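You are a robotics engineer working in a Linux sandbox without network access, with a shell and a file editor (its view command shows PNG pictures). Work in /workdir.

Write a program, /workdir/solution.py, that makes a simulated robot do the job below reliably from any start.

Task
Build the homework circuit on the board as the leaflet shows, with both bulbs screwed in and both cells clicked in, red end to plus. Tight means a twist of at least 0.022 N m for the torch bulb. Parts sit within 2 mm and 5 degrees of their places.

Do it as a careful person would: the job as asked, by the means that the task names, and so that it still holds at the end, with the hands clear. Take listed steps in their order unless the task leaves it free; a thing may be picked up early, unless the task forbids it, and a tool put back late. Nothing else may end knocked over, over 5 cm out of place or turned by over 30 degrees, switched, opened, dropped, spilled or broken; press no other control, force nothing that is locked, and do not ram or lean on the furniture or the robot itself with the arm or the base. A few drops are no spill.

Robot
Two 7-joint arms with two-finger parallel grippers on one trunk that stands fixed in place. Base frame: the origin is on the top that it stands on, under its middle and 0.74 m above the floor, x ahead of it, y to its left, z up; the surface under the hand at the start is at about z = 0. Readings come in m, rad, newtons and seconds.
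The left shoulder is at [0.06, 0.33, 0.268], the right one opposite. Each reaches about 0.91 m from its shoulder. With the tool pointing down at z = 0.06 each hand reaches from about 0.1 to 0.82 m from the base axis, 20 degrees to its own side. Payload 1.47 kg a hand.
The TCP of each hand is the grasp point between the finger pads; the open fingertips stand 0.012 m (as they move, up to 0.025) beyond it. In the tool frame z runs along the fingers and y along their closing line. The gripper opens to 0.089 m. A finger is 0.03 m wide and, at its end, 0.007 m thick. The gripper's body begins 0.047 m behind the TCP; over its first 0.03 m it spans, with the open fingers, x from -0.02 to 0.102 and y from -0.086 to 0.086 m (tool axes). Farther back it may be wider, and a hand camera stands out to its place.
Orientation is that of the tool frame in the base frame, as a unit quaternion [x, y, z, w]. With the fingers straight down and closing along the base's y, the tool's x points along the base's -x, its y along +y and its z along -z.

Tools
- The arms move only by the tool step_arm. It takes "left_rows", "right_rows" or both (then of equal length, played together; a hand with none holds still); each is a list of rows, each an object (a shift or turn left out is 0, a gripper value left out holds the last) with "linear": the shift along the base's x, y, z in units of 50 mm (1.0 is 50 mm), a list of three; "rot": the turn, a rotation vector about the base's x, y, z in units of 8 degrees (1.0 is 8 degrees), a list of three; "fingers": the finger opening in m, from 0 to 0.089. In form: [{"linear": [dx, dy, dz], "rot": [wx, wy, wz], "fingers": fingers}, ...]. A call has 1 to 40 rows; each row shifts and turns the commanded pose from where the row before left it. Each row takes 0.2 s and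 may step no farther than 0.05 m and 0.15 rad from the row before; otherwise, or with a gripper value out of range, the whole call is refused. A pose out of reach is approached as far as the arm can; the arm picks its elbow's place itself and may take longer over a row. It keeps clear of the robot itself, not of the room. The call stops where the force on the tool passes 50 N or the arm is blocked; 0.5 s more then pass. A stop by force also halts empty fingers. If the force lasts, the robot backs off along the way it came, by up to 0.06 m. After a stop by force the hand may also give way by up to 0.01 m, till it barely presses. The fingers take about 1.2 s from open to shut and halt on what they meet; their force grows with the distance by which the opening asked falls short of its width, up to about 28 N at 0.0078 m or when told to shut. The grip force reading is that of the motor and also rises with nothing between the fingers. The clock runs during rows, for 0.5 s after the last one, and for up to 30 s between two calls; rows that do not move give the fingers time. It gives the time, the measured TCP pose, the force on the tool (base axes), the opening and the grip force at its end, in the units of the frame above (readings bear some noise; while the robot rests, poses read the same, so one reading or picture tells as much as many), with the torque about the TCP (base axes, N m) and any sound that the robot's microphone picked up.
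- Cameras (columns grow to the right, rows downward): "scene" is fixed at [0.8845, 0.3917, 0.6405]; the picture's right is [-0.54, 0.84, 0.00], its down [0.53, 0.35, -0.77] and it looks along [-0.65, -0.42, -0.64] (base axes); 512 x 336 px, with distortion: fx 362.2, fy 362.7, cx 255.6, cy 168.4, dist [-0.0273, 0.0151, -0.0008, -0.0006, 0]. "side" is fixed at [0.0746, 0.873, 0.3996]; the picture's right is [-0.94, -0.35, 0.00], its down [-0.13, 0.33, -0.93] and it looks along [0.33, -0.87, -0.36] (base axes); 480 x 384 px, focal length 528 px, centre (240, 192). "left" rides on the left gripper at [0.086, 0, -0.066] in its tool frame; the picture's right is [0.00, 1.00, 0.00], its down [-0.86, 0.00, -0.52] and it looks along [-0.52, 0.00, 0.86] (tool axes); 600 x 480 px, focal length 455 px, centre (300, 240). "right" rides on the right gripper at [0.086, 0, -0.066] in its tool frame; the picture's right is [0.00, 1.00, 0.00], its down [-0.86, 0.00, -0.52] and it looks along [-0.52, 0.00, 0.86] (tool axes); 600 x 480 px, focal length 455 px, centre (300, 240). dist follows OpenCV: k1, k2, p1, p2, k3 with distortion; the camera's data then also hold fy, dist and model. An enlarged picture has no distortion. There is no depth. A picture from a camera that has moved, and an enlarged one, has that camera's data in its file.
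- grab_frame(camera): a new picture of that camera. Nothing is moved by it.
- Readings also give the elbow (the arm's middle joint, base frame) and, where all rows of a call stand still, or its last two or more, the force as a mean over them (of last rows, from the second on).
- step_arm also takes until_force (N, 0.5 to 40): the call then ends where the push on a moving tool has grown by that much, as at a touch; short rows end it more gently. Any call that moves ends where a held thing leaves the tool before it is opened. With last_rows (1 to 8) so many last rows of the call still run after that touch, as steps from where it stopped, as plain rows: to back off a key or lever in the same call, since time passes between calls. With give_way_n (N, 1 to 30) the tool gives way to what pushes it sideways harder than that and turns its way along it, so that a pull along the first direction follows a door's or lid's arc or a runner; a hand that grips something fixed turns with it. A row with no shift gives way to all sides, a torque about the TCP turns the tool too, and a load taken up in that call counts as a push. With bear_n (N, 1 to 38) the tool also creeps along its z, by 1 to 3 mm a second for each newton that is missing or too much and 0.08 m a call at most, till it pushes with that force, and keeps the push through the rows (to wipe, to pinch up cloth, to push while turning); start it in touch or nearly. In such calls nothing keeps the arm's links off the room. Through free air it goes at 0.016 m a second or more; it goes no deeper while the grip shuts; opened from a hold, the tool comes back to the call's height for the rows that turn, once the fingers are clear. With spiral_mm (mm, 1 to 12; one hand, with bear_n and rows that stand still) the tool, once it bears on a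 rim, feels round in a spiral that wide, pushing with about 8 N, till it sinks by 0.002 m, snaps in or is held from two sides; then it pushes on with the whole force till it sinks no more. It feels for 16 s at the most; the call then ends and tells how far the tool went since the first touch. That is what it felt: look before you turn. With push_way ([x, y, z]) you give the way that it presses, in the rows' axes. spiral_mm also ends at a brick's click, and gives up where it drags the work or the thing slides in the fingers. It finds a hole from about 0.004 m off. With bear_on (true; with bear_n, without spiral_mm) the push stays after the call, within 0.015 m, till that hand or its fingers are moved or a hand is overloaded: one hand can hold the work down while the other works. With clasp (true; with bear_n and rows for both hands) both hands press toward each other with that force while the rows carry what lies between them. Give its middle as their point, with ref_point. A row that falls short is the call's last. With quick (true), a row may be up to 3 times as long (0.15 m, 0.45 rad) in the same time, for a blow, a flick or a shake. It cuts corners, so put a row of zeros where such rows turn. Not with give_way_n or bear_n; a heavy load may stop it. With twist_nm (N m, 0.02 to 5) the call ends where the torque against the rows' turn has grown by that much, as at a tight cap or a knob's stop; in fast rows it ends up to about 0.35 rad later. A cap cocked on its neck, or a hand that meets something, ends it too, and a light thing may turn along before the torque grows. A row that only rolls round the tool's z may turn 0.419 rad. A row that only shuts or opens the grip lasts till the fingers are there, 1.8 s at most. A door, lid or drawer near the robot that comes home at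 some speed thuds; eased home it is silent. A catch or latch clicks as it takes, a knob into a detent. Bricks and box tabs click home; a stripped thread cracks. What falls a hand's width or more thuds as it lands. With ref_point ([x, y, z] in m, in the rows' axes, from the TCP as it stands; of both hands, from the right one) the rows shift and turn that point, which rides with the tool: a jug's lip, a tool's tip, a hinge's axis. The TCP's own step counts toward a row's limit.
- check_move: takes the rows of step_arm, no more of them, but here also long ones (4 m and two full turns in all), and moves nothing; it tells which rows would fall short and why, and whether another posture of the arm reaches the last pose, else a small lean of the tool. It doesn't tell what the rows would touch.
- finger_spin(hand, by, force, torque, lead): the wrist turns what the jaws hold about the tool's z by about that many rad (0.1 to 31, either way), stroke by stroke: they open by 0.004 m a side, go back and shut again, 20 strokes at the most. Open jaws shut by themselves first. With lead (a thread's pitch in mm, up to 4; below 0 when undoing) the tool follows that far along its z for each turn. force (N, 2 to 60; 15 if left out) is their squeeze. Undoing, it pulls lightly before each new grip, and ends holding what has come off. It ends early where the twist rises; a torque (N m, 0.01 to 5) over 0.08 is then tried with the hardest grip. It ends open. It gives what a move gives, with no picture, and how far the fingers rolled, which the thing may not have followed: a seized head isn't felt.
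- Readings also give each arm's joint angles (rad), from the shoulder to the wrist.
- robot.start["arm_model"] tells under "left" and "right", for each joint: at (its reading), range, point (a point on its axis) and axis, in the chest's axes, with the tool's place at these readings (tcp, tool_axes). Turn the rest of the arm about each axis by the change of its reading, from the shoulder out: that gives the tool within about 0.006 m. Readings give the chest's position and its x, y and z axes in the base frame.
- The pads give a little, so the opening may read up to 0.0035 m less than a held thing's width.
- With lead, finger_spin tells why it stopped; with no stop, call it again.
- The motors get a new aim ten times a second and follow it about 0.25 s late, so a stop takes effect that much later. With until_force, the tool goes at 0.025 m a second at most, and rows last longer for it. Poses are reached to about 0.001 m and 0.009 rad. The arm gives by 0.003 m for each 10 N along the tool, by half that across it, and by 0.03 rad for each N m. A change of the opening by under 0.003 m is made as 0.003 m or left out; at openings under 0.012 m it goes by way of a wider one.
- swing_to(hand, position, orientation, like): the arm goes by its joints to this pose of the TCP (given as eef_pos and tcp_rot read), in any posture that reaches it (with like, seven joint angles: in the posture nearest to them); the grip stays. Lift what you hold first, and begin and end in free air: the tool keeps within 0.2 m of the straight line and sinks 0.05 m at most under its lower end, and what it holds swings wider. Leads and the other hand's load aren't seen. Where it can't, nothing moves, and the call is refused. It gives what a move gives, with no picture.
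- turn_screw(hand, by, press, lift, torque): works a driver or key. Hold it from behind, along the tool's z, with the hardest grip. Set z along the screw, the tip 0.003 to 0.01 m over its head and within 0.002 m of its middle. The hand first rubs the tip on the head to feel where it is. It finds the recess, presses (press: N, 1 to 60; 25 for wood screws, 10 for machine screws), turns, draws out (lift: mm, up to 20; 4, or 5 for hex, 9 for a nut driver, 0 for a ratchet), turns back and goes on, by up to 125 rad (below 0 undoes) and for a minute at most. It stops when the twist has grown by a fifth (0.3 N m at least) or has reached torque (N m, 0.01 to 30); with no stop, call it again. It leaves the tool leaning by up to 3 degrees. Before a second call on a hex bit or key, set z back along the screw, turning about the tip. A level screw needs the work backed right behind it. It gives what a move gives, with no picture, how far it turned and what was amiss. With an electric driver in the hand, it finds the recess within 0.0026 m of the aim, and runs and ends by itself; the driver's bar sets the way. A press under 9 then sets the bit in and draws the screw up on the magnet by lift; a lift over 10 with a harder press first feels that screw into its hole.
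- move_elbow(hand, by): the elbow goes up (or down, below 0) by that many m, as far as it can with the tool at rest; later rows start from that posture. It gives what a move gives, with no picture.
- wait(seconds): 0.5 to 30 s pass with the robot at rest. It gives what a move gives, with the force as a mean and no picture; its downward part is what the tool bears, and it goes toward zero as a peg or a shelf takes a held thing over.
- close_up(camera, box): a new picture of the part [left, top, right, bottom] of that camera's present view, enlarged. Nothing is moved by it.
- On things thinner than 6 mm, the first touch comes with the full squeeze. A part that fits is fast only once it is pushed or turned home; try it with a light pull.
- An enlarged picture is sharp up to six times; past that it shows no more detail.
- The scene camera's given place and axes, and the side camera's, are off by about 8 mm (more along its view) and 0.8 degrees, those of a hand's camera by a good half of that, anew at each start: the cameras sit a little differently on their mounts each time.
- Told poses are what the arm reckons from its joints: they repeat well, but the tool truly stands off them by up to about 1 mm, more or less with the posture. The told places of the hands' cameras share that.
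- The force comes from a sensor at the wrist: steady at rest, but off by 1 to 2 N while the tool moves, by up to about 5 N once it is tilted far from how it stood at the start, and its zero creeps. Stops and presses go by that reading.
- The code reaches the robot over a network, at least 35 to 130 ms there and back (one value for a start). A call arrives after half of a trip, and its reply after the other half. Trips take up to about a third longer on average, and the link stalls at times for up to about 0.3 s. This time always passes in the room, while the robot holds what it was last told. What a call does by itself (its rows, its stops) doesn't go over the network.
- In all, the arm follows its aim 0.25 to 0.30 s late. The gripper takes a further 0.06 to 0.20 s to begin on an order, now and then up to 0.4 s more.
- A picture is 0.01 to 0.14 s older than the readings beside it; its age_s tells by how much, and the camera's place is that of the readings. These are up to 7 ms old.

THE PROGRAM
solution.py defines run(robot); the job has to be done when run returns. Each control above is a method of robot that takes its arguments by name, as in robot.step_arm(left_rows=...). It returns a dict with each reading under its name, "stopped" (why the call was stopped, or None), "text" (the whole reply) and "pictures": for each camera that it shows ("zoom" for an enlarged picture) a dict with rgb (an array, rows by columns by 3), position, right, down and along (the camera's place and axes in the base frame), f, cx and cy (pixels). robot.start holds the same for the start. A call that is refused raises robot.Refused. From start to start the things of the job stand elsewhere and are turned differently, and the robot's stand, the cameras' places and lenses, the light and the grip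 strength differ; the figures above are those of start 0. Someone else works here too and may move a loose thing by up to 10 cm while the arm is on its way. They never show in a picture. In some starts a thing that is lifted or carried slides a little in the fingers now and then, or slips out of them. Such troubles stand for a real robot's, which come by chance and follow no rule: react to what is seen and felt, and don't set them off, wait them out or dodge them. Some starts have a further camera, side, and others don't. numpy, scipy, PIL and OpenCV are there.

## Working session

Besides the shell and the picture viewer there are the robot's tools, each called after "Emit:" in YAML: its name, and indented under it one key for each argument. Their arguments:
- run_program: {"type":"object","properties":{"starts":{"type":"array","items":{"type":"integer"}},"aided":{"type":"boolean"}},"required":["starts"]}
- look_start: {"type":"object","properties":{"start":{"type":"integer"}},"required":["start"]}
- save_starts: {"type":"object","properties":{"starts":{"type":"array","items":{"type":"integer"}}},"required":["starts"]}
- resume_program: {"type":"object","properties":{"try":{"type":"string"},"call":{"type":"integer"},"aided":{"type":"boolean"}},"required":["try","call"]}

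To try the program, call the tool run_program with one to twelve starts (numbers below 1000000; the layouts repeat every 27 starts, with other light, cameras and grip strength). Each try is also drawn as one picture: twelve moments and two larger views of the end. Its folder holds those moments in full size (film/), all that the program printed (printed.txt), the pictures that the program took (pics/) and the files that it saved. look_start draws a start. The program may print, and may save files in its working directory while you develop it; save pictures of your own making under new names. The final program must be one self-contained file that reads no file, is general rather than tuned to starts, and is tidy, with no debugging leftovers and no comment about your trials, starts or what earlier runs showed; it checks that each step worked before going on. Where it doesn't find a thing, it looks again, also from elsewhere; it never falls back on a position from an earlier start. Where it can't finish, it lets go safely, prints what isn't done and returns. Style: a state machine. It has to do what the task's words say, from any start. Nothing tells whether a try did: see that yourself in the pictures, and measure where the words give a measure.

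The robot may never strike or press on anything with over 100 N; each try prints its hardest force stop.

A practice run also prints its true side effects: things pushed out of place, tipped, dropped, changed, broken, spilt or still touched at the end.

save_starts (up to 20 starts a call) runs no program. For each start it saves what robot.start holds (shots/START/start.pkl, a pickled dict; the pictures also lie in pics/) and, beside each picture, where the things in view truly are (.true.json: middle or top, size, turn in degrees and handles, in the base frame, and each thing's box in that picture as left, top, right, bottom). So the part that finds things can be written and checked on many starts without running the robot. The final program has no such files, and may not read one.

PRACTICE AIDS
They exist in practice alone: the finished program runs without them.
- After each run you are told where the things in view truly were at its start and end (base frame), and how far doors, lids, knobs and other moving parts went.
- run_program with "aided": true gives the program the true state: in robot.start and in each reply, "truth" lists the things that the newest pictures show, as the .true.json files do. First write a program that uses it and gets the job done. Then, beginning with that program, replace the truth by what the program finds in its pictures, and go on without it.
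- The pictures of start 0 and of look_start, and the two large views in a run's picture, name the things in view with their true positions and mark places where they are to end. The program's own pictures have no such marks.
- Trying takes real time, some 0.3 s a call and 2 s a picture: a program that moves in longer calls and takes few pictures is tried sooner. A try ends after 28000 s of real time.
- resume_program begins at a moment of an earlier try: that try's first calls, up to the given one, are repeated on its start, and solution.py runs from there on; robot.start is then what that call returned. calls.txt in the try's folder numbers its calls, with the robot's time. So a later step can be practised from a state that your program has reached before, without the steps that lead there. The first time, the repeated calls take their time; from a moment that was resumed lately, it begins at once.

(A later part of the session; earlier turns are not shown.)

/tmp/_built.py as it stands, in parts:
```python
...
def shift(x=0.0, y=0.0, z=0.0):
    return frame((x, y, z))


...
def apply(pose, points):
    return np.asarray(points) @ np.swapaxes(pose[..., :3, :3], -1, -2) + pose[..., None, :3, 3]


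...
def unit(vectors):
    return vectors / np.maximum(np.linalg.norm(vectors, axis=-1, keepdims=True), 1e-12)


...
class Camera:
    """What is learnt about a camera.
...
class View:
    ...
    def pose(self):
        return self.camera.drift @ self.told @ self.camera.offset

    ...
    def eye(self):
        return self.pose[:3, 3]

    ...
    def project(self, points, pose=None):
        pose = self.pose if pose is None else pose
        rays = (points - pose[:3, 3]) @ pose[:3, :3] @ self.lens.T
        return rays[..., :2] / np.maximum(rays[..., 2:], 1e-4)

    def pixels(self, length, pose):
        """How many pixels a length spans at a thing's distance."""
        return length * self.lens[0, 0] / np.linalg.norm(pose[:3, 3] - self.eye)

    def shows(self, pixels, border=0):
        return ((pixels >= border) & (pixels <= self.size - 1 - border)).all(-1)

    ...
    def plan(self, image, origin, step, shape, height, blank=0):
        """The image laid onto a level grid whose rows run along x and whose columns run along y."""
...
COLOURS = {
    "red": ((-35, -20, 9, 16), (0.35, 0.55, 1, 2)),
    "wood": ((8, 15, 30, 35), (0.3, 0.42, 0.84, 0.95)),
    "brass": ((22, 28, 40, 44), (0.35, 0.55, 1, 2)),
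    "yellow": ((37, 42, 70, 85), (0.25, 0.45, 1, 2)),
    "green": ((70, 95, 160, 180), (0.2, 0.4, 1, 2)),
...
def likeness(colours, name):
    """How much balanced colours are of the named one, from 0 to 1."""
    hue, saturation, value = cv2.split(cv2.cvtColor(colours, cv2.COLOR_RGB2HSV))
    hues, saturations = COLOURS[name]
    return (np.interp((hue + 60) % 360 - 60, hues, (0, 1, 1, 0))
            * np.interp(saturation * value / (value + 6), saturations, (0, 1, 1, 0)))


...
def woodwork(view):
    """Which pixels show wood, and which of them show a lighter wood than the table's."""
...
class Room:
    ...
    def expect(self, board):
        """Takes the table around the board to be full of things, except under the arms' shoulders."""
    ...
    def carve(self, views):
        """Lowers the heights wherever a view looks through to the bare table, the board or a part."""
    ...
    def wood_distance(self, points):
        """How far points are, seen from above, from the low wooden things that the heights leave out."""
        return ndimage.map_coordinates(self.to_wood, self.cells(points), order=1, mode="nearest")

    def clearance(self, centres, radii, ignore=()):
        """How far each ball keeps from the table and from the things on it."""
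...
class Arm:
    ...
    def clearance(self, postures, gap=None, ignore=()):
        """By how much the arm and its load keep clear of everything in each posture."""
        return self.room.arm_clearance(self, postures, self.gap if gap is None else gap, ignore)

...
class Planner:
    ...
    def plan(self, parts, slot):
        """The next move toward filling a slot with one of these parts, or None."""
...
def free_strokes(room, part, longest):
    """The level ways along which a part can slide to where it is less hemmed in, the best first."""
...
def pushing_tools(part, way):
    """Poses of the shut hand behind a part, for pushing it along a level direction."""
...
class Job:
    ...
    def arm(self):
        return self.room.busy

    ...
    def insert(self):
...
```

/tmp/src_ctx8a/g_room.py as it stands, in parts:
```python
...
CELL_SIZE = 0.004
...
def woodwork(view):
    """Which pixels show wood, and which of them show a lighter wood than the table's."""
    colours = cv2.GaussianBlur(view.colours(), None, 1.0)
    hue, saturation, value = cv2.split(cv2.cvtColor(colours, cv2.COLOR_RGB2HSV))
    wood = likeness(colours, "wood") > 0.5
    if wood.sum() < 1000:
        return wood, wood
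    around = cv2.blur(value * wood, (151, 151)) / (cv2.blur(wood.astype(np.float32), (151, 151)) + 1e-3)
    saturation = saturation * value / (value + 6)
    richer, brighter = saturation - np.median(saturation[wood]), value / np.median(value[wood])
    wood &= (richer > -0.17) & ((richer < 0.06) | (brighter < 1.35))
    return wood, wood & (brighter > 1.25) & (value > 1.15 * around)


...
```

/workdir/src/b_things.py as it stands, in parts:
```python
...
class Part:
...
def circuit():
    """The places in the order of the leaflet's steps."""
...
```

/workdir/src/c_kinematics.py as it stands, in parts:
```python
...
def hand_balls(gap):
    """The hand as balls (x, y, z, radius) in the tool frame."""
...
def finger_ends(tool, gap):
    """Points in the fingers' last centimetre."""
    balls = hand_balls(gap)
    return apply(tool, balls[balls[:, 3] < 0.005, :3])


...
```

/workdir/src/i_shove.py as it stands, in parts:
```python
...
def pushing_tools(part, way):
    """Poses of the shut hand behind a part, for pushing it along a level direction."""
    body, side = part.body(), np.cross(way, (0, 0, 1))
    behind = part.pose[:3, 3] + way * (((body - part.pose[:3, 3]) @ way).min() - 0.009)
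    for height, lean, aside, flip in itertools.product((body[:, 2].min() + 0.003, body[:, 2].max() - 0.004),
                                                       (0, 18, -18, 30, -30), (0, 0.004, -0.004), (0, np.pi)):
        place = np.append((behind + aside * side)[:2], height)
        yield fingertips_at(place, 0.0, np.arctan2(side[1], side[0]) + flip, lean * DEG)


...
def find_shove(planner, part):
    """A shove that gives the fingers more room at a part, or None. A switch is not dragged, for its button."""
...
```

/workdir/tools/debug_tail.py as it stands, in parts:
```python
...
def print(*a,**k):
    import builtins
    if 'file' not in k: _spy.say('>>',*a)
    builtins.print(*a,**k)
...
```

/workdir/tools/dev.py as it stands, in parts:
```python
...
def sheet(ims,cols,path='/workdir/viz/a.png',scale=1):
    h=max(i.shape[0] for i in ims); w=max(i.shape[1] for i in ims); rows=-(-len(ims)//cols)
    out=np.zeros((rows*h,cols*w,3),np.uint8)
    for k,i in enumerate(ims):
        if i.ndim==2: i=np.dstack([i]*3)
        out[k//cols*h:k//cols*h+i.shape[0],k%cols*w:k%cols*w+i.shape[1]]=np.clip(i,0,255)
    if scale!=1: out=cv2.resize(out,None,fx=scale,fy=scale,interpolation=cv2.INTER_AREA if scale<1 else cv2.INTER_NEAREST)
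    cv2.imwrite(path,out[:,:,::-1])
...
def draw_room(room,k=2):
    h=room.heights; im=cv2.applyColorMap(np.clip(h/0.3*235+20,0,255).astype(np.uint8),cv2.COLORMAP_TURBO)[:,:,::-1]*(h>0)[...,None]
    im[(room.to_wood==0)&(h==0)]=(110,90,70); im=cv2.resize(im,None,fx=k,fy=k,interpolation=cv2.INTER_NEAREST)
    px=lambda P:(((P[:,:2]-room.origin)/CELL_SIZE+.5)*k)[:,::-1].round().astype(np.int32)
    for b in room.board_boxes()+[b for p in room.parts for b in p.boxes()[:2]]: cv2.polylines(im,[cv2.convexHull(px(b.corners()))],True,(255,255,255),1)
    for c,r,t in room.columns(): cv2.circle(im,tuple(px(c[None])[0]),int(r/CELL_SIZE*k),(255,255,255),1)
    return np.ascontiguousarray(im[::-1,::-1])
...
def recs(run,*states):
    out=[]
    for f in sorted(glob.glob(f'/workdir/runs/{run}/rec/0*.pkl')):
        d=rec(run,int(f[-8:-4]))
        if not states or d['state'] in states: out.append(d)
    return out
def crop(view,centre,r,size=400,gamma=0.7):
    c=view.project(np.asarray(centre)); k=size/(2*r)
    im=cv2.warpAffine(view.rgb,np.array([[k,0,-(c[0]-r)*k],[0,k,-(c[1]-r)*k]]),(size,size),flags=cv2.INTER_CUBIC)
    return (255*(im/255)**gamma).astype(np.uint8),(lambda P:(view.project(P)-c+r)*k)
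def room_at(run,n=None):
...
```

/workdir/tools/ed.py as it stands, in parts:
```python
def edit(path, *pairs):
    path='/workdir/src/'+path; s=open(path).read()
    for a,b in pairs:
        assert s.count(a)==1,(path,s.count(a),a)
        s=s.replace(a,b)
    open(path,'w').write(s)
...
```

```bash
cd /workdir; cat > /tmp/p.py <<'E'
import sys; sys.path.insert(0,'tools')
from dev import *
for run in ('028_start74','027_start47'):
  room=room_at(run); P=Planner(room)
  part=[p for p in room.parts if p.kind=='bulb' and p.pose[2,3]<0.04][0]
  print(run,part.pose[:3,3])
  for stroke in free_strokes(room,part,.064)[:5]:
    out=[]
    for tool in pushing_tools(part,unit(stroke)):
        balls=hand_balls(0.0); r=balls[:,3]; v=[]
        for s in np.linspace(0,1,7):
            t=shift(*s*stroke)@tool; c=apply(t,balls[:,:3]); cl=room.clearance(c,r,(part,)); tips=finger_ends(t,0.0)
            v.append((cl[r<.015].min(),cl[r>.015].min(),room.wood_distance(tips[tips[:,2]<.022]).min()))
        v=np.array(v).min(0); out.append(((v-(.0008,.004,.004)).min(),v*1000,tool[:3,3]-part.pose[:3,3],tool[:3,2],tool[:3,0]))
    out.sort(key=lambda x:-x[0]); print(stroke)
    for o in out[:2]: print('   ',*o[1:])
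E
python /tmp/p.py
```

```text
028_start74 [ 0.44  -0.308  0.007]
[0.031 0.031 0.   ]
    [-8.229  3.922  4.856] [-0.014 -0.01   0.033] [ 0.354 -0.354 -0.866] [-0.612  0.612 -0.5  ]
    [-9.895 -4.581  0.   ] [-0.014 -0.01   0.024] [ 0.354 -0.354 -0.866] [-0.612  0.612 -0.5  ]
[0.045 0.026 0.   ]
    [-2.52   3.922  7.335] [-0.017 -0.006  0.033] [ 0.25  -0.433 -0.866] [-0.433  0.75  -0.5  ]
    [-3.5    3.922  3.871] [-0.015 -0.01   0.033] [ 0.25  -0.433 -0.866] [-0.433  0.75  -0.5  ]
[0.058 0.016 0.   ]
    [-0.654  3.922 10.919] [-0.019 -0.002  0.033] [ 0.129 -0.483 -0.866] [-0.224  0.837 -0.5  ]
    [-2.705  0.236  4.021] [-0.017 -0.008  0.032] [ 0.08  -0.298 -0.951] [-0.246  0.919 -0.309]
[0.03  0.052 0.   ]
    [-12.     -8.793   0.   ] [-0.012 -0.015  0.024] [ 0.433 -0.25  -0.866] [ 0.75  -0.433  0.5  ]
    [-12.     -8.793   0.   ] [-0.012 -0.015  0.024] [ 0.433 -0.25  -0.866] [-0.75   0.433 -0.5  ]
[0.06 0.   0.  ]
    [-1.747  3.922 14.137] [-0.019  0.003  0.033] [ 0.    -0.5   -0.866] [-0.     0.866 -0.5  ]
    [-2.648  1.284  7.643] [-0.019 -0.003  0.032] [ 0.    -0.309 -0.951] [-0.     0.951 -0.309]
027_start47 [ 0.44  -0.306  0.007]
[0.031 0.031 0.   ]
    [-9.349  3.922  5.949] [-0.014 -0.01   0.033] [ 0.354 -0.354 -0.866] [-0.612  0.612 -0.5  ]
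    [-9.98   3.922  3.12 ] [-0.011 -0.013  0.033] [ 0.354 -0.354 -0.866] [-0.612  0.612 -0.5  ]
[0.042 0.024 0.   ]
    [-3.5    3.922  8.398] [-0.017 -0.006  0.033] [ 0.25  -0.433 -0.866] [-0.433  0.75  -0.5  ]
    [-5.098  3.922  4.934] [-0.015 -0.01   0.033] [ 0.25  -0.433 -0.866] [-0.433  0.75  -0.5  ]
[0.03  0.052 0.   ]
    [-12.     -8.296   0.   ] [-0.012 -0.015  0.024] [ 0.433 -0.25  -0.866] [-0.75   0.433 -0.5  ]
    [-12.     -5.537   0.457] [-0.008 -0.017  0.033] [ 0.433 -0.25  -0.866] [ 0.75  -0.433  0.5  ]
[0.058 0.016 0.   ]
    [-2.512  3.922 12.432] [-0.019 -0.002  0.033] [ 0.129 -0.483 -0.866] [-0.224  0.837 -0.5  ]
    [-3.5    1.255  5.094] [-0.017 -0.008  0.032] [ 0.08  -0.298 -0.951] [-0.246  0.919 -0.309]
[0.002 0.008 0.   ]
    [-12.     -8.905   0.   ] [-0.009 -0.021  0.033] [ 0.483 -0.129 -0.866] [ 0.837 -0.224  0.5  ]
    [-12.     -8.905   0.   ] [-0.009 -0.021  0.033] [ 0.483 -0.129 -0.866] [-0.837  0.224 -0.5  ]
```

```bash
cd /workdir; cat > /tmp/v.py <<'E'
import sys; sys.path.insert(0,'tools')
from dev import *
ims=[]
for run,c in (('028_start74',(0.4,-0.27,0.01)),('027_start47',(0.4,-0.27,0.01))):
    c=np.array(c); cams=recs(run,'approach')[0]['cams']
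    R=[r for r in recs(run,'survey') if r['view'].shows(r['view'].project(c),60) and r['view'].eye[2]>.3]
    for r in R[:2]+R[-1:]:
        v=View(r['pic'],Camera(*cams[r['cam']]),r['gaps'][r['cam']])
        ims.append(crop(v,c,v.pixels(0.1,shift(*c)),300)[0])
        w,l=woodwork(v); v.rgb=np.dstack([w*200,l*255,w*0]).astype(np.uint8)
        ims.append(crop(v,c,v.pixels(0.1,shift(*c)),300)[0])
sheet(ims,4)
E
python /tmp/v.py
```

```text
(no output)
```

View /workdir/viz/a.png

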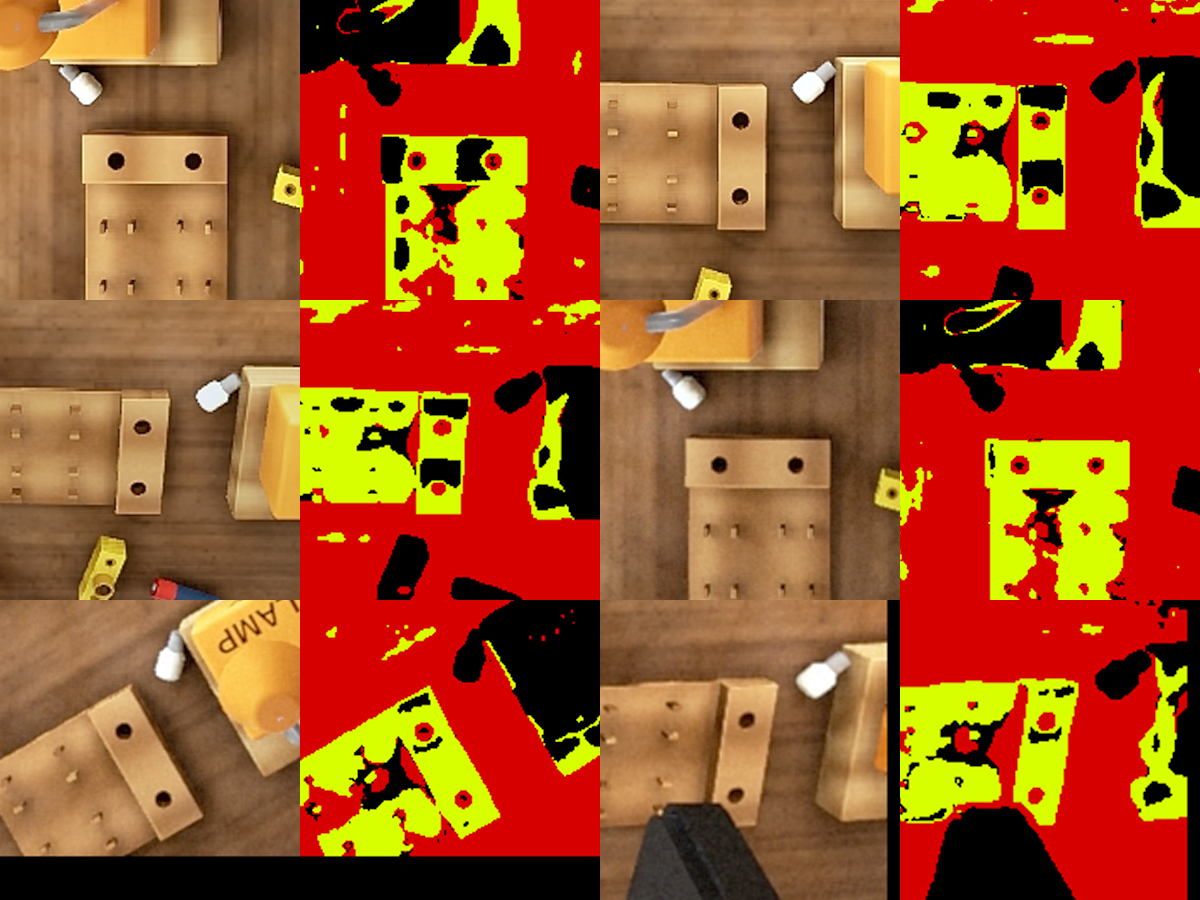

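```bash
cd /workdir; cat > /tmp/v.py <<'E'
import sys; sys.path.insert(0,'tools')
from dev import *
for run in ('028_start74','027_start47'):
    c=np.array((0.4,-0.27,0.01)); cams=recs(run,'approach')[0]['cams']
    R=[r for r in recs(run,'survey') if r['view'].shows(r['view'].project(c),60) and r['view'].eye[2]>.3]
    for r in R[:2]+R[-1:]:
        v=View(r['pic'],Camera(*cams[r['cam']]),r['gaps'][r['cam']])
        colours = cv2.GaussianBlur(v.colours(), None, 1.0)
        hue, sat, val = cv2.split(cv2.cvtColor(colours, cv2.COLOR_RGB2HSV)); w=likeness(colours,'wood')>.5; sat=sat*val/(val+6)
        out=['table %.0f %.2f %.0f |'%(np.median(hue[w]),np.median(sat[w]),np.median(val[w]))]
        for name,p in dict(bar1=(.435,-.265,.013),bar2=(.385,-.265,.013),bar3=(.405,-.265,.013),floor=(.395,-.235,.005),plank=(.36,-.345,.018),plank2=(.41,-.334,.018),box=(.43,-.365,.06),box2=(.43,-.385,.07)).items():
            x,y=v.project(np.array(p)).round().astype(int)
            if v.shows(np.array([x,y])): out.append('%s %.0f %.2f %.0f'%(name,hue[y,x],sat[y,x],val[y,x]))
        print(*out)
E
python /tmp/v.py
```

```text
table 25 0.63 89 | bar1 36 0.51 226 bar2 34 0.55 213 bar3 29 0.63 191 floor 26 0.69 148 plank 30 0.62 170 plank2 36 0.80 245 box 21 0.55 145 box2 36 0.80 245
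table 25 0.61 100 | bar1 36 0.50 224 bar2 34 0.54 214 bar3 29 0.64 185 floor 26 0.69 149 plank 31 0.59 177 plank2 31 0.55 182 box 37 0.79 246 box2 35 0.80 243
table 25 0.62 85 | bar1 36 0.50 196 bar2 34 0.54 190 bar3 29 0.63 163 floor 26 0.69 132 plank 31 0.58 158 plank2 31 0.56 159 box 37 0.79 218 box2 35 0.80 214
table 24 0.62 76 | bar1 33 0.53 204 bar2 31 0.57 190 bar3 26 0.65 160 floor 24 0.69 123 plank 27 0.62 143 plank2 33 0.82 223 box 27 0.54 197 box2 34 0.82 229
table 24 0.59 96 | bar1 33 0.51 218 bar2 31 0.56 205 bar3 27 0.64 169 floor 25 0.69 136 plank 29 0.60 159 plank2 38 0.76 251 box 35 0.79 241 box2 34 0.80 236
table 24 0.60 94 | bar1 32 0.55 210 bar2 30 0.59 199 bar3 26 0.65 166 floor 25 0.71 126 plank 30 0.61 169 plank2 31 0.55 183
```

```bash
cd /workdir; cat > /tmp/w.py <<'E'
import sys; sys.path.insert(0,'tools')
import dev
from dev import *
runs=[d.split('/')[-2] for d in sorted(glob.glob('runs/02[578]_*/rec'))]
ims=[]
for run in runs[int(sys.argv[1])::2]:
    A=recs(run,'approach')[0]; cams={h:Camera(*c) for h,c in A['cams'].items()}
    V=[View(r['pic'],cams[r['cam']],r['gaps'][r['cam']]) for r in recs(run,'survey')]; V=[v for v in V if v.eye[2]>.3]
    H=[]
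    for top in ((30,35),(37,41)):
        dev.COLOURS['wood']=((8,15,*top),dev.COLOURS['wood'][1])
        room=room_at(run); room.parts=[Part(*p) for p in A['parts']]; room.expect(room.board); room.carve(V); H.append(room.heights.copy())
    d=H[0]-H[1]; lab,n=ndimage.label(d>0.015); out=[]
    for i in range(1,n+1):
        m=lab==i
        if m.sum()>6: out.append((int(m.sum()),room.places[m].mean(0).round(2).tolist(),int(H[0][m].max()*1000),int(H[1][m].max()*1000)))
    print(run,out,flush=True)
E
python /tmp/w.py 0 > /tmp/w0.txt & python /tmp/w.py 1 > /tmp/w1.txt; wait; cat /tmp/w0.txt /tmp/w1.txt | sort | cut -c1-260
```

```text
025_start43 [(11, [-0.18, 0.46], 300, 48), (21, [-0.14, 0.15], 300, 83), (14, [-0.12, 0.36], 90, 65), (8, [-0.09, 0.12], 300, 156), (22, [0.37, -0.33], 48, 0), (8, [0.4, -0.33], 59, 0), (16, [0.41, -0.36], 192, 167), (11, [0.44, -0.37], 257, 239), (9, [0.45, -
025_start44 [(36, [0.37, -0.34], 48, 0), (20, [0.37, -0.43], 78, 59), (20, [0.42, -0.36], 233, 209), (10, [0.41, -0.33], 65, 48), (21, [0.44, -0.26], 29, 0), (13, [0.45, -0.43], 54, 0), (8, [0.52, -0.66], 59, 0), (24, [0.63, 0.02], 300, 282)]
025_start45 [(31, [0.37, -0.43], 41, 0), (10, [0.45, -0.43], 78, 59), (16, [0.46, -0.53], 59, 0), (24, [0.46, -0.49], 186, 131), (8, [0.48, -0.47], 119, 0), (8, [0.53, -0.84], 300, 71), (10, [0.62, 0.38], 300, 114), (15, [0.61, -0.11], 263, 239)]
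025_start46 [(29, [-0.05, 0.38], 180, 162), (33, [0.37, -0.43], 48, 0), (9, [0.37, -0.54], 35, 0), (7, [0.39, -0.36], 29, 0), (11, [0.41, -0.43], 65, 48), (26, [0.44, -0.37], 29, 0), (23, [0.45, -0.52], 71, 29), (54, [0.56, 0.38], 300, 228), (26, [0.53, -0.83]
025_start47 [(7, [-0.19, 0.34], 48, 17), (15, [-0.17, -0.44], 300, 71), (25, [-0.16, 0.47], 300, 96), (7, [-0.16, -0.49], 300, 0), (32, [-0.13, 0.04], 300, 156), (27, [-0.14, 0.08], 300, 96), (7, [-0.15, 0.52], 300, 17), (47, [-0.11, 0.42], 180, 162), (8, [-0.
025_start48 [(8, [0.37, 0.07], 35, 0), (13, [0.42, 0.04], 197, 180), (14, [0.45, -0.03], 41, 0), (15, [0.52, 0.87], 300, 216), (23, [0.59, 0.88], 300, 209)]
025_start49 [(19, [-0.19, 0.12], 300, 96), (4122, [-0.12, 0.31], 300, 186), (407, [-0.12, -0.27], 300, 114), (29, [-0.16, -0.18], 300, 6), (496, [-0.11, -0.1], 300, 131), (10, [-0.15, -0.32], 300, 29), (43, [-0.14, -0.2], 300, 41), (12, [-0.13, -0.16], 300, 59
025_start50 [(10, [-0.14, -0.45], 300, 59), (8, [-0.11, -0.58], 90, 24), (10, [-0.1, 0.45], 180, 54), (31, [0.37, -0.43], 48, 0), (13, [0.39, -0.37], 35, 0), (11, [0.41, -0.43], 83, 65), (14, [0.41, -0.46], 192, 167), (8, [0.41, -0.53], 162, 0), (24, [0.44, -0
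025_start51 [(71, [-0.18, 0.31], 90, 65), (96, [-0.17, 0.44], 300, 96), (21, [-0.18, 0.35], 54, 24), (26, [-0.18, 0.37], 54, 24), (19, [-0.16, 0.41], 108, 83), (15, [-0.16, 0.23], 65, 29), (8, [-0.16, 0.03], 300, 12), (7, [-0.16, 0.1], 300, 12), (18, [-0.15, 0
025_start52 [(8, [0.36, -0.69], 300, 0), (25, [0.36, -0.64], 90, 0), (45, [0.37, -0.53], 59, 0), (43, [0.37, -0.44], 54, 29), (40, [0.38, -0.36], 41, 0), (10, [0.41, -0.43], 65, 48), (8, [0.42, -0.46], 209, 173), (35, [0.43, -0.37], 35, 0), (22, [0.45, -0.53],
025_start53 [(8, [-0.12, 0.29], 71, 41), (27, [0.37, -0.33], 41, 0), (13, [0.42, -0.36], 203, 173), (20, [0.46, -0.43], 41, 0), (7, [0.48, -0.4], 180, 0), (7, [0.58, 0.05], 300, 275), (12, [0.59, 0.06], 300, 246), (58, [0.61, 0.0], 300, 275), (8, [0.63, 0.07],
025_start54 [(27, [0.37, -0.33], 41, 0), (19, [0.37, -0.43], 59, 0), (14, [0.41, -0.36], 197, 173), (8, [0.43, -0.37], 246, 222), (22, [0.43, -0.28], 29, 0), (24, [0.45, -0.43], 96, 0), (16, [0.46, -0.33], 162, 71), (9, [0.46, -0.55], 35, 12), (7, [0.53, -0.74
027_start43 [(23, [-0.12, 0.04], 300, 126), (8, [-0.12, 0.17], 114, 35), (10, [-0.09, 0.57], 300, 71), (37, [-0.07, 0.27], 126, 101), (25, [0.37, -0.33], 41, 0), (13, [0.41, -0.36], 192, 162), (9, [0.44, -0.37], 257, 239), (7, [0.44, -0.27], 24, 0), (17, [0.45
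027_start44 [(33, [0.37, -0.34], 48, 0), (8, [0.37, -0.44], 29, 0), (25, [0.42, -0.36], 239, 216), (12, [0.41, -0.33], 65, 48), (19, [0.44, -0.26], 24, 0), (13, [0.45, -0.43], 54, 24), (8, [0.53, -0.75], 300, 71), (49, [0.62, 0.02], 300, 282)]
027_start46 [(21, [-0.05, 0.38], 180, 162), (32, [0.37, -0.43], 48, 0), (9, [0.41, -0.43], 71, 54), (27, [0.43, -0.36], 29, 0), (19, [0.45, -0.52], 54, 12), (54, [0.56, 0.38], 300, 228), (10, [0.52, -0.79], 300, 65), (25, [0.53, -0.83], 300, 114), (29, [0.62, 
027_start47 [(8, [-0.18, 0.45], 300, 59), (14, [-0.17, 0.49], 300, 48), (9, [-0.17, -0.37], 300, 126), (9, [-0.16, -0.38], 300, 17), (7, [-0.16, -0.08], 300, 6), (9, [-0.15, 0.18], 90, 41), (28, [-0.14, 0.52], 300, 78), (12, [-0.15, -0.28], 41, 17), (10, [-0.1
027_start48 [(11, [-0.16, 0.28], 300, 0), (10, [-0.12, -0.13], 300, 41), (25, [-0.1, -0.07], 300, 131), (14, [-0.1, 0.97], 192, 65), (17, [-0.09, -0.11], 300, 150), (11, [0.42, 0.04], 192, 173), (16, [0.46, -0.03], 90, 0), (9, [0.56, 0.88], 300, 209)]
027_start51 [(10, [-0.18, 0.25], 78, 54), (31, [-0.17, 0.46], 300, 65), (31, [-0.14, 0.51], 300, 96), (7, [-0.14, 0.25], 131, 114), (11, [-0.11, -0.1], 101, 54), (13, [-0.11, -0.29], 59, 35), (8, [-0.11, 0.2], 150, 24), (23, [-0.09, 0.54], 300, 83), (25, [-0.0
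028_start55 [(13, [-0.16, 0.37], 300, 143), (8, [-0.15, 0.17], 300, 41), (20, [-0.14, 0.28], 300, 17), (13, [-0.12, 0.18], 300, 96), (8, [-0.12, 0.42], 41, 24), (9, [-0.07, 0.42], 180, 156), (7, [-0.05, 0.77], 71, 48), (25, [0.38, 0.07], 41, 0), (16, [0.45, -0
028_start56 [(13, [0.37, -0.33], 41, 0), (15, [0.41, -0.36], 197, 173), (33, [0.45, -0.38], 257, 239), (8, [0.46, -0.33], 78, 54), (10, [0.46, -0.42], 29, 0), (17, [0.48, -0.4], 197, 0), (8, [0.52, -0.66], 108, 90), (9, [0.52, -0.73], 300, 35), (13, [0.62, -0.
028_start57 [(14, [-0.18, 0.22], 78, 59), (8, [-0.19, 0.27], 300, 6), (25, [-0.16, 0.45], 300, 59), (8, [-0.16, 0.29], 48, 17), (18, [-0.13, 0.13], 90, 59), (12, [-0.14, 0.15], 90, 59), (14, [-0.13, 0.11], 96, 71), (7, [-0.14, 0.28], 78, 48), (9, [-0.13, 0.05]
028_start58 [(11, [-0.19, 0.49], 300, 29), (50, [-0.15, 0.48], 300, 126), (17, [-0.11, 0.4], 180, 24), (11, [-0.1, -0.58], 131, 59), (61, [-0.06, 0.38], 180, 162), (33, [-0.06, 0.4], 180, 131), (23, [-0.07, 0.43], 180, 41), (26, [0.37, -0.43], 41, 0), (7, [0.4
028_start59 [(29, [0.37, -0.43], 41, 0), (7, [0.42, -0.46], 192, 162), (11, [0.44, -0.37], 35, 0), (9, [0.45, -0.53], 48, 0), (66, [0.58, 0.38], 300, 228), (8, [0.52, -0.83], 300, 29), (10, [0.62, -0.09], 257, 228), (29, [0.64, -0.09], 300, 239), (7, [0.68, -0
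028_start60 [(21, [-0.12, 0.05], 300, 131), (34, [-0.12, 0.28], 96, 71), (7, [-0.13, -0.07], 300, 35), (8, [-0.13, -0.29], 35, 12), (15, [-0.12, 0.39], 101, 65), (8, [-0.12, -0.27], 59, 29), (17, [-0.1, 0.52], 300, 59), (11, [-0.1, 0.58], 300, 59), (13, [-0.1,
028_start64 [(29, [0.36, 0.85], 300, 0), (7, [0.56, 0.53], 300, 197), (15, [0.61, 0.53], 300, 162), (8, [0.64, -0.08], 300, 270)]
028_start68 [(11, [-0.1, 0.29], 180, 41), (12, [-0.07, 1.07], 300, 59), (29, [0.37, 0.17], 48, 0), (10, [0.4, 0.17], 65, 48), (8, [0.42, 0.14], 197, 180), (25, [0.44, 0.24], 29, 0), (7, [0.45, 0.17], 48, 29), (17, [0.45, 0.08], 54, 24), (7, [0.87, 0.65], 300, 
028_start69 [(28, [0.37, -0.43], 48, 0), (10, [0.4, -0.43], 71, 48), (12, [0.43, -0.37], 24, 0), (10, [0.45, -0.43], 90, 71), (13, [0.45, -0.53], 48, 0), (57, [0.56, 0.38], 300, 228), (7, [0.52, -0.78], 78, 59), (8, [0.53, -0.8], 300, 78), (17, [0.6, -0.1], 27
028_start74 [(9, [-0.13, 0.29], 65, 35), (8, [-0.11, -0.54], 300, 35), (7, [-0.1, 0.55], 54, 35), (10, [-0.08, -0.52], 300, 126), (40, [0.37, -0.34], 48, 0), (22, [0.37, -0.43], 48, 0), (30, [0.38, -0.26], 35, 0), (8, [0.39, -0.52], 119, 96), (12, [0.41, -0.33
```

```bash
cd /workdir; cat > /tmp/e.py <<'E'
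import sys; sys.path.insert(0,'tools')
from ed import *
edit('g_room.py',
('''    wood &= (richer > -0.17) & ((richer < 0.06) | (brighter < 1.35))
''','''    wood &= (richer > -0.17) & ((richer < 0.06) | (brighter < 1.35))
    wood |= ndimage.binary_opening((abs(hue - 32) < 8) & (abs(richer + 0.08) < 0.09) & (brighter > 1.6), iterations=2)
'''))
edit('i_shove.py',("(0, 18, -18, 30, -30)","(0, 12, -12, 24, -24, 36, -36)"))
E
python /tmp/e.py
cat > /tmp/p.py <<'E'
import sys; sys.path.insert(0,'tools')
from dev import *
def resurvey(run):
    A=recs(run,'approach')[0]; cams={h:Camera(*c) for h,c in A['cams'].items()}
    V=[View(r['pic'],cams[r['cam']],r['gaps'][r['cam']]) for r in recs(run,'survey')]; V=[v for v in V if v.eye[2]>.3]
    room=room_at(run); room.parts=[Part(*p) for p in A['parts']]; room.expect(room.board); room.carve(V); return room
ims=[]
for run in ('028_start74','027_start47','025_start47'):
  room=resurvey(run); P=Planner(room)
  part=[p for p in room.parts if p.kind=='bulb' and p.pose[1,3]<-0.25][0]
  slot=circuit()[-1]; t=time.time(); m=P.plan([part],slot); print(run,' plan',m and (m.grip,m.pick.cost,m.slot),time.time()-t)
  print(' strokes',np.round(np.array(free_strokes(room,part,.064))*1000).tolist())
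  t=time.time(); s=find_shove(P,part); print(' shove',s and (s.arm.hand,s.stroke,s.presses,s.start.cost,s.start.tool[:3,3]-part.pose[:3,3],s.start.tool[:3,0],s.start.tool[:3,2]),time.time()-t)
  im=draw_room(room,6); p=((np.array([0.43,-0.311])-room.origin)/CELL_SIZE*6).astype(int); r,c=im.shape[0]-p[0],im.shape[1]-p[1]
  ims.append(im[r-180:r+180,c-200:c+200])
sheet(ims,3)
E
python /tmp/p.py
```

```text
028_start74  plan None 1.01108717918396
 strokes [[31.0, 31.0, 0.0], [42.0, 24.0, 0.0], [28.0, 48.0, 0.0], [58.0, 16.0, 0.0], [60.0, 0.0, 0.0], [1.0, 4.0, 0.0], [-1.0, 4.0, 0.0], [0.0, 4.0, 0.0]]
 shove None 2.98947811126709
027_start47  plan None 0.8714520931243896
 strokes [[31.0, 31.0, 0.0], [42.0, 24.0, 0.0], [28.0, 48.0, 0.0], [58.0, 16.0, 0.0], [2.0, 8.0, 0.0], [-7.0, 4.0, 0.0], [60.0, 0.0, 0.0], [-6.0, 6.0, 0.0], [-1.0, 4.0, 0.0], [0.0, 8.0, 0.0], [-12.0, 3.0, 0.0], [-4.0, 7.0, 0.0]]
 shove None 3.1770339012145996
025_start47  plan (Grip(yaw=345, lean=-12, offset=-0.007, shallow=False, room=0.0028), np.float64(5.1814423855282845), None) 10.198877811431885
 strokes [[31.0, 31.0, 0.0], [42.0, 24.0, 0.0], [28.0, 48.0, 0.0], [62.0, 17.0, 0.0], [60.0, 0.0, 0.0], [1.0, 4.0, 0.0], [0.0, 4.0, 0.0], [-1.0, 4.0, 0.0], [-2.0, 3.0, 0.0], [-3.0, 3.0, 0.0]]
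 shove None 2.9679722785949707
```

View /workdir/viz/a.png

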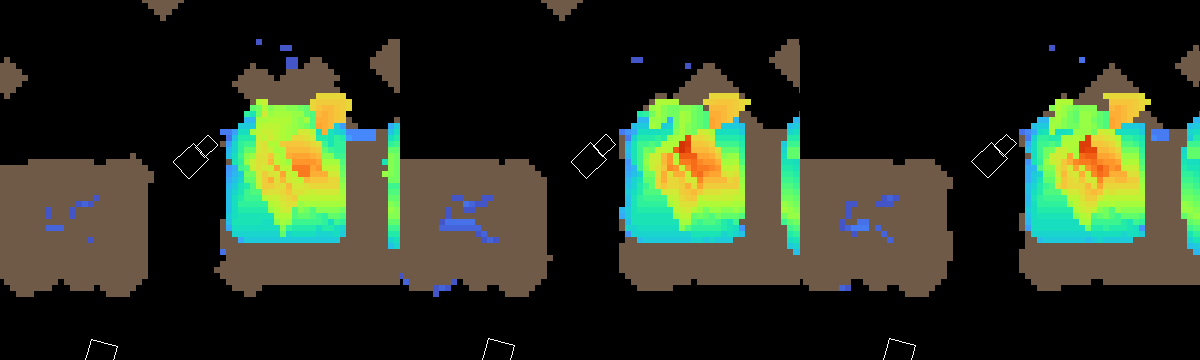

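```bash
cd /workdir; cat >> tools/dev.py <<'E'
def resurvey(run,*more):
    A=recs(run,'approach')[0]; cams={h:Camera(*c) for h,c in A['cams'].items()}
    V=[View(r['pic'],cams[r['cam']],r['gaps'][r['cam']]) for r in recs(run,'survey')]; V=[v for v in V if v.eye[2]>.3]
    room=room_at(run); room.parts=[Part(*p) for p in A['parts']]; room.expect(room.board); room.carve(V)
    if more: room.carve([r['view'] for r in recs(run,*more)])
    return room
E
cat > /tmp/p.py <<'E'
import sys; sys.path.insert(0,'tools')
from dev import *
for run,more in (('028_start74',()),('028_start74',('make_room',)),('027_start47',())):
  room=resurvey(run,*more); P=Planner(room)
  part=[p for p in room.parts if p.kind=='bulb' and p.pose[1,3]<-0.25][0]
  print(run,part.pose[:3,3],find_shove(P,part) is not None)
  for stroke in [s for s in free_strokes(room,part,.064) if s[0]>.05]:
    out=[]
    for tool in pushing_tools(part,unit(stroke)):
        balls=hand_balls(0.0); r=balls[:,3]; v=[]; w=[]
        for s in np.linspace(0,1,7):
            t=shift(*s*stroke)@tool; c=apply(t,balls[:,:3]); cl=room.clearance(c,r,(part,)); tips=finger_ends(t,0.0)
            v.append((cl[r<.015].min(),cl[r>.015].min(),room.wood_distance(tips[tips[:,2]<.022]).min())); w.append((cl.min(),s,balls[cl.argmin()],c[cl.argmin()]))
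        v=np.array(v).min(0); out.append(((v-(.0008,.004,.004)).min(),v*1000,tool[:3,3]-part.pose[:3,3],tool[:3,2],tool[:3,0],min(w,key=lambda x:x[0])[1:]))
    out.sort(key=lambda x:-x[0]); print(stroke)
    for o in out[:2]: print('   ',*o[1:])
E
python /tmp/p.py
```

```text
028_start74 [ 0.44  -0.308  0.007] False
[0.058 0.016 0.   ]
    [-3.5    7.756  0.   ] [-0.018 -0.005  0.024] [ 0.105 -0.393 -0.914] [-0.236  0.882 -0.407] (np.float64(0.0), array([-0.013, -0.004,  0.022,  0.004]), array([ 0.424, -0.333,  0.017]))
    [-3.5   14.074 10.86 ] [-0.018 -0.005  0.033] [ 0.105 -0.393 -0.914] [-0.236  0.882 -0.407] (np.float64(0.0), array([-0.013, -0.004,  0.022,  0.004]), array([ 0.424, -0.333,  0.025]))
[0.06 0.   0.  ]
    [-1.324 14.904 12.69 ] [-0.019 -0.     0.033] [ 0.    -0.407 -0.914] [-0.     0.914 -0.407] (np.float64(0.6666666666666666), array([-0.013, -0.004,  0.022,  0.004]), array([ 0.458, -0.328,  0.025]))
    [-1.948  7.756  3.164] [-0.019 -0.     0.024] [ 0.    -0.407 -0.914] [-0.     0.914 -0.407] (np.float64(0.6666666666666666), array([-0.013, -0.004,  0.022,  0.004]), array([ 0.458, -0.328,  0.017]))
028_start74 [ 0.44  -0.308  0.007] False
[0.058 0.016 0.   ]
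    [-3.5    7.756  0.   ] [-0.018 -0.005  0.024] [ 0.105 -0.393 -0.914] [-0.236  0.882 -0.407] (np.float64(0.0), array([-0.013, -0.004,  0.022,  0.004]), array([ 0.424, -0.333,  0.017]))
    [-3.5   14.074 10.86 ] [-0.018 -0.005  0.033] [ 0.105 -0.393 -0.914] [-0.236  0.882 -0.407] (np.float64(0.0), array([-0.013, -0.004,  0.022,  0.004]), array([ 0.424, -0.333,  0.025]))
[0.06 0.   0.  ]
    [-1.324 14.904 12.69 ] [-0.019 -0.     0.033] [ 0.    -0.407 -0.914] [-0.     0.914 -0.407] (np.float64(0.6666666666666666), array([-0.013, -0.004,  0.022,  0.004]), array([ 0.458, -0.328,  0.025]))
    [-1.948  7.756  3.164] [-0.019 -0.     0.024] [ 0.    -0.407 -0.914] [-0.     0.914 -0.407] (np.float64(0.6666666666666666), array([-0.013, -0.004,  0.022,  0.004]), array([ 0.458, -0.328,  0.017]))
027_start47 [ 0.441 -0.306  0.007] False
[0.058 0.016 0.   ]
    [-3.245  7.756  0.51 ] [-0.018 -0.005  0.024] [ 0.105 -0.393 -0.914] [-0.236  0.882 -0.407] (np.float64(0.0), array([-0.013, -0.004,  0.022,  0.004]), array([ 0.424, -0.332,  0.017]))
    [-3.245 14.269 11.54 ] [-0.018 -0.005  0.033] [ 0.105 -0.393 -0.914] [-0.236  0.882 -0.407] (np.float64(0.0), array([-0.013, -0.004,  0.022,  0.004]), array([ 0.424, -0.332,  0.025]))
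[0.06 0.   0.  ]
    [-1.365 15.65  12.953] [-0.019 -0.     0.033] [ 0.    -0.407 -0.914] [-0.     0.914 -0.407] (np.float64(0.6666666666666666), array([-0.013, -0.004,  0.022,  0.004]), array([ 0.458, -0.327,  0.025]))
    [-1.813  7.756  1.534] [-0.019 -0.     0.024] [ 0.    -0.407 -0.914] [-0.     0.914 -0.407] (np.float64(0.6666666666666666), array([-0.013, -0.004,  0.022,  0.004]), array([ 0.458, -0.327,  0.017]))
```

```bash
cd /workdir && ls && wc -l src/*.py
```

```text
build.sh
pics
runs
shots
solution.py
src
start0
tools
viz
   101 src/a_frames.py
   187 src/b_things.py
   174 src/c_kinematics.py
   133 src/d_views.py
   164 src/e_fit.py
   237 src/f_find.py
   167 src/g_room.py
   240 src/h_arm.py
   324 src/i_plan.py
    79 src/i_shove.py
   166 src/j_scout.py
   377 src/k_job.py
  2349 total
```

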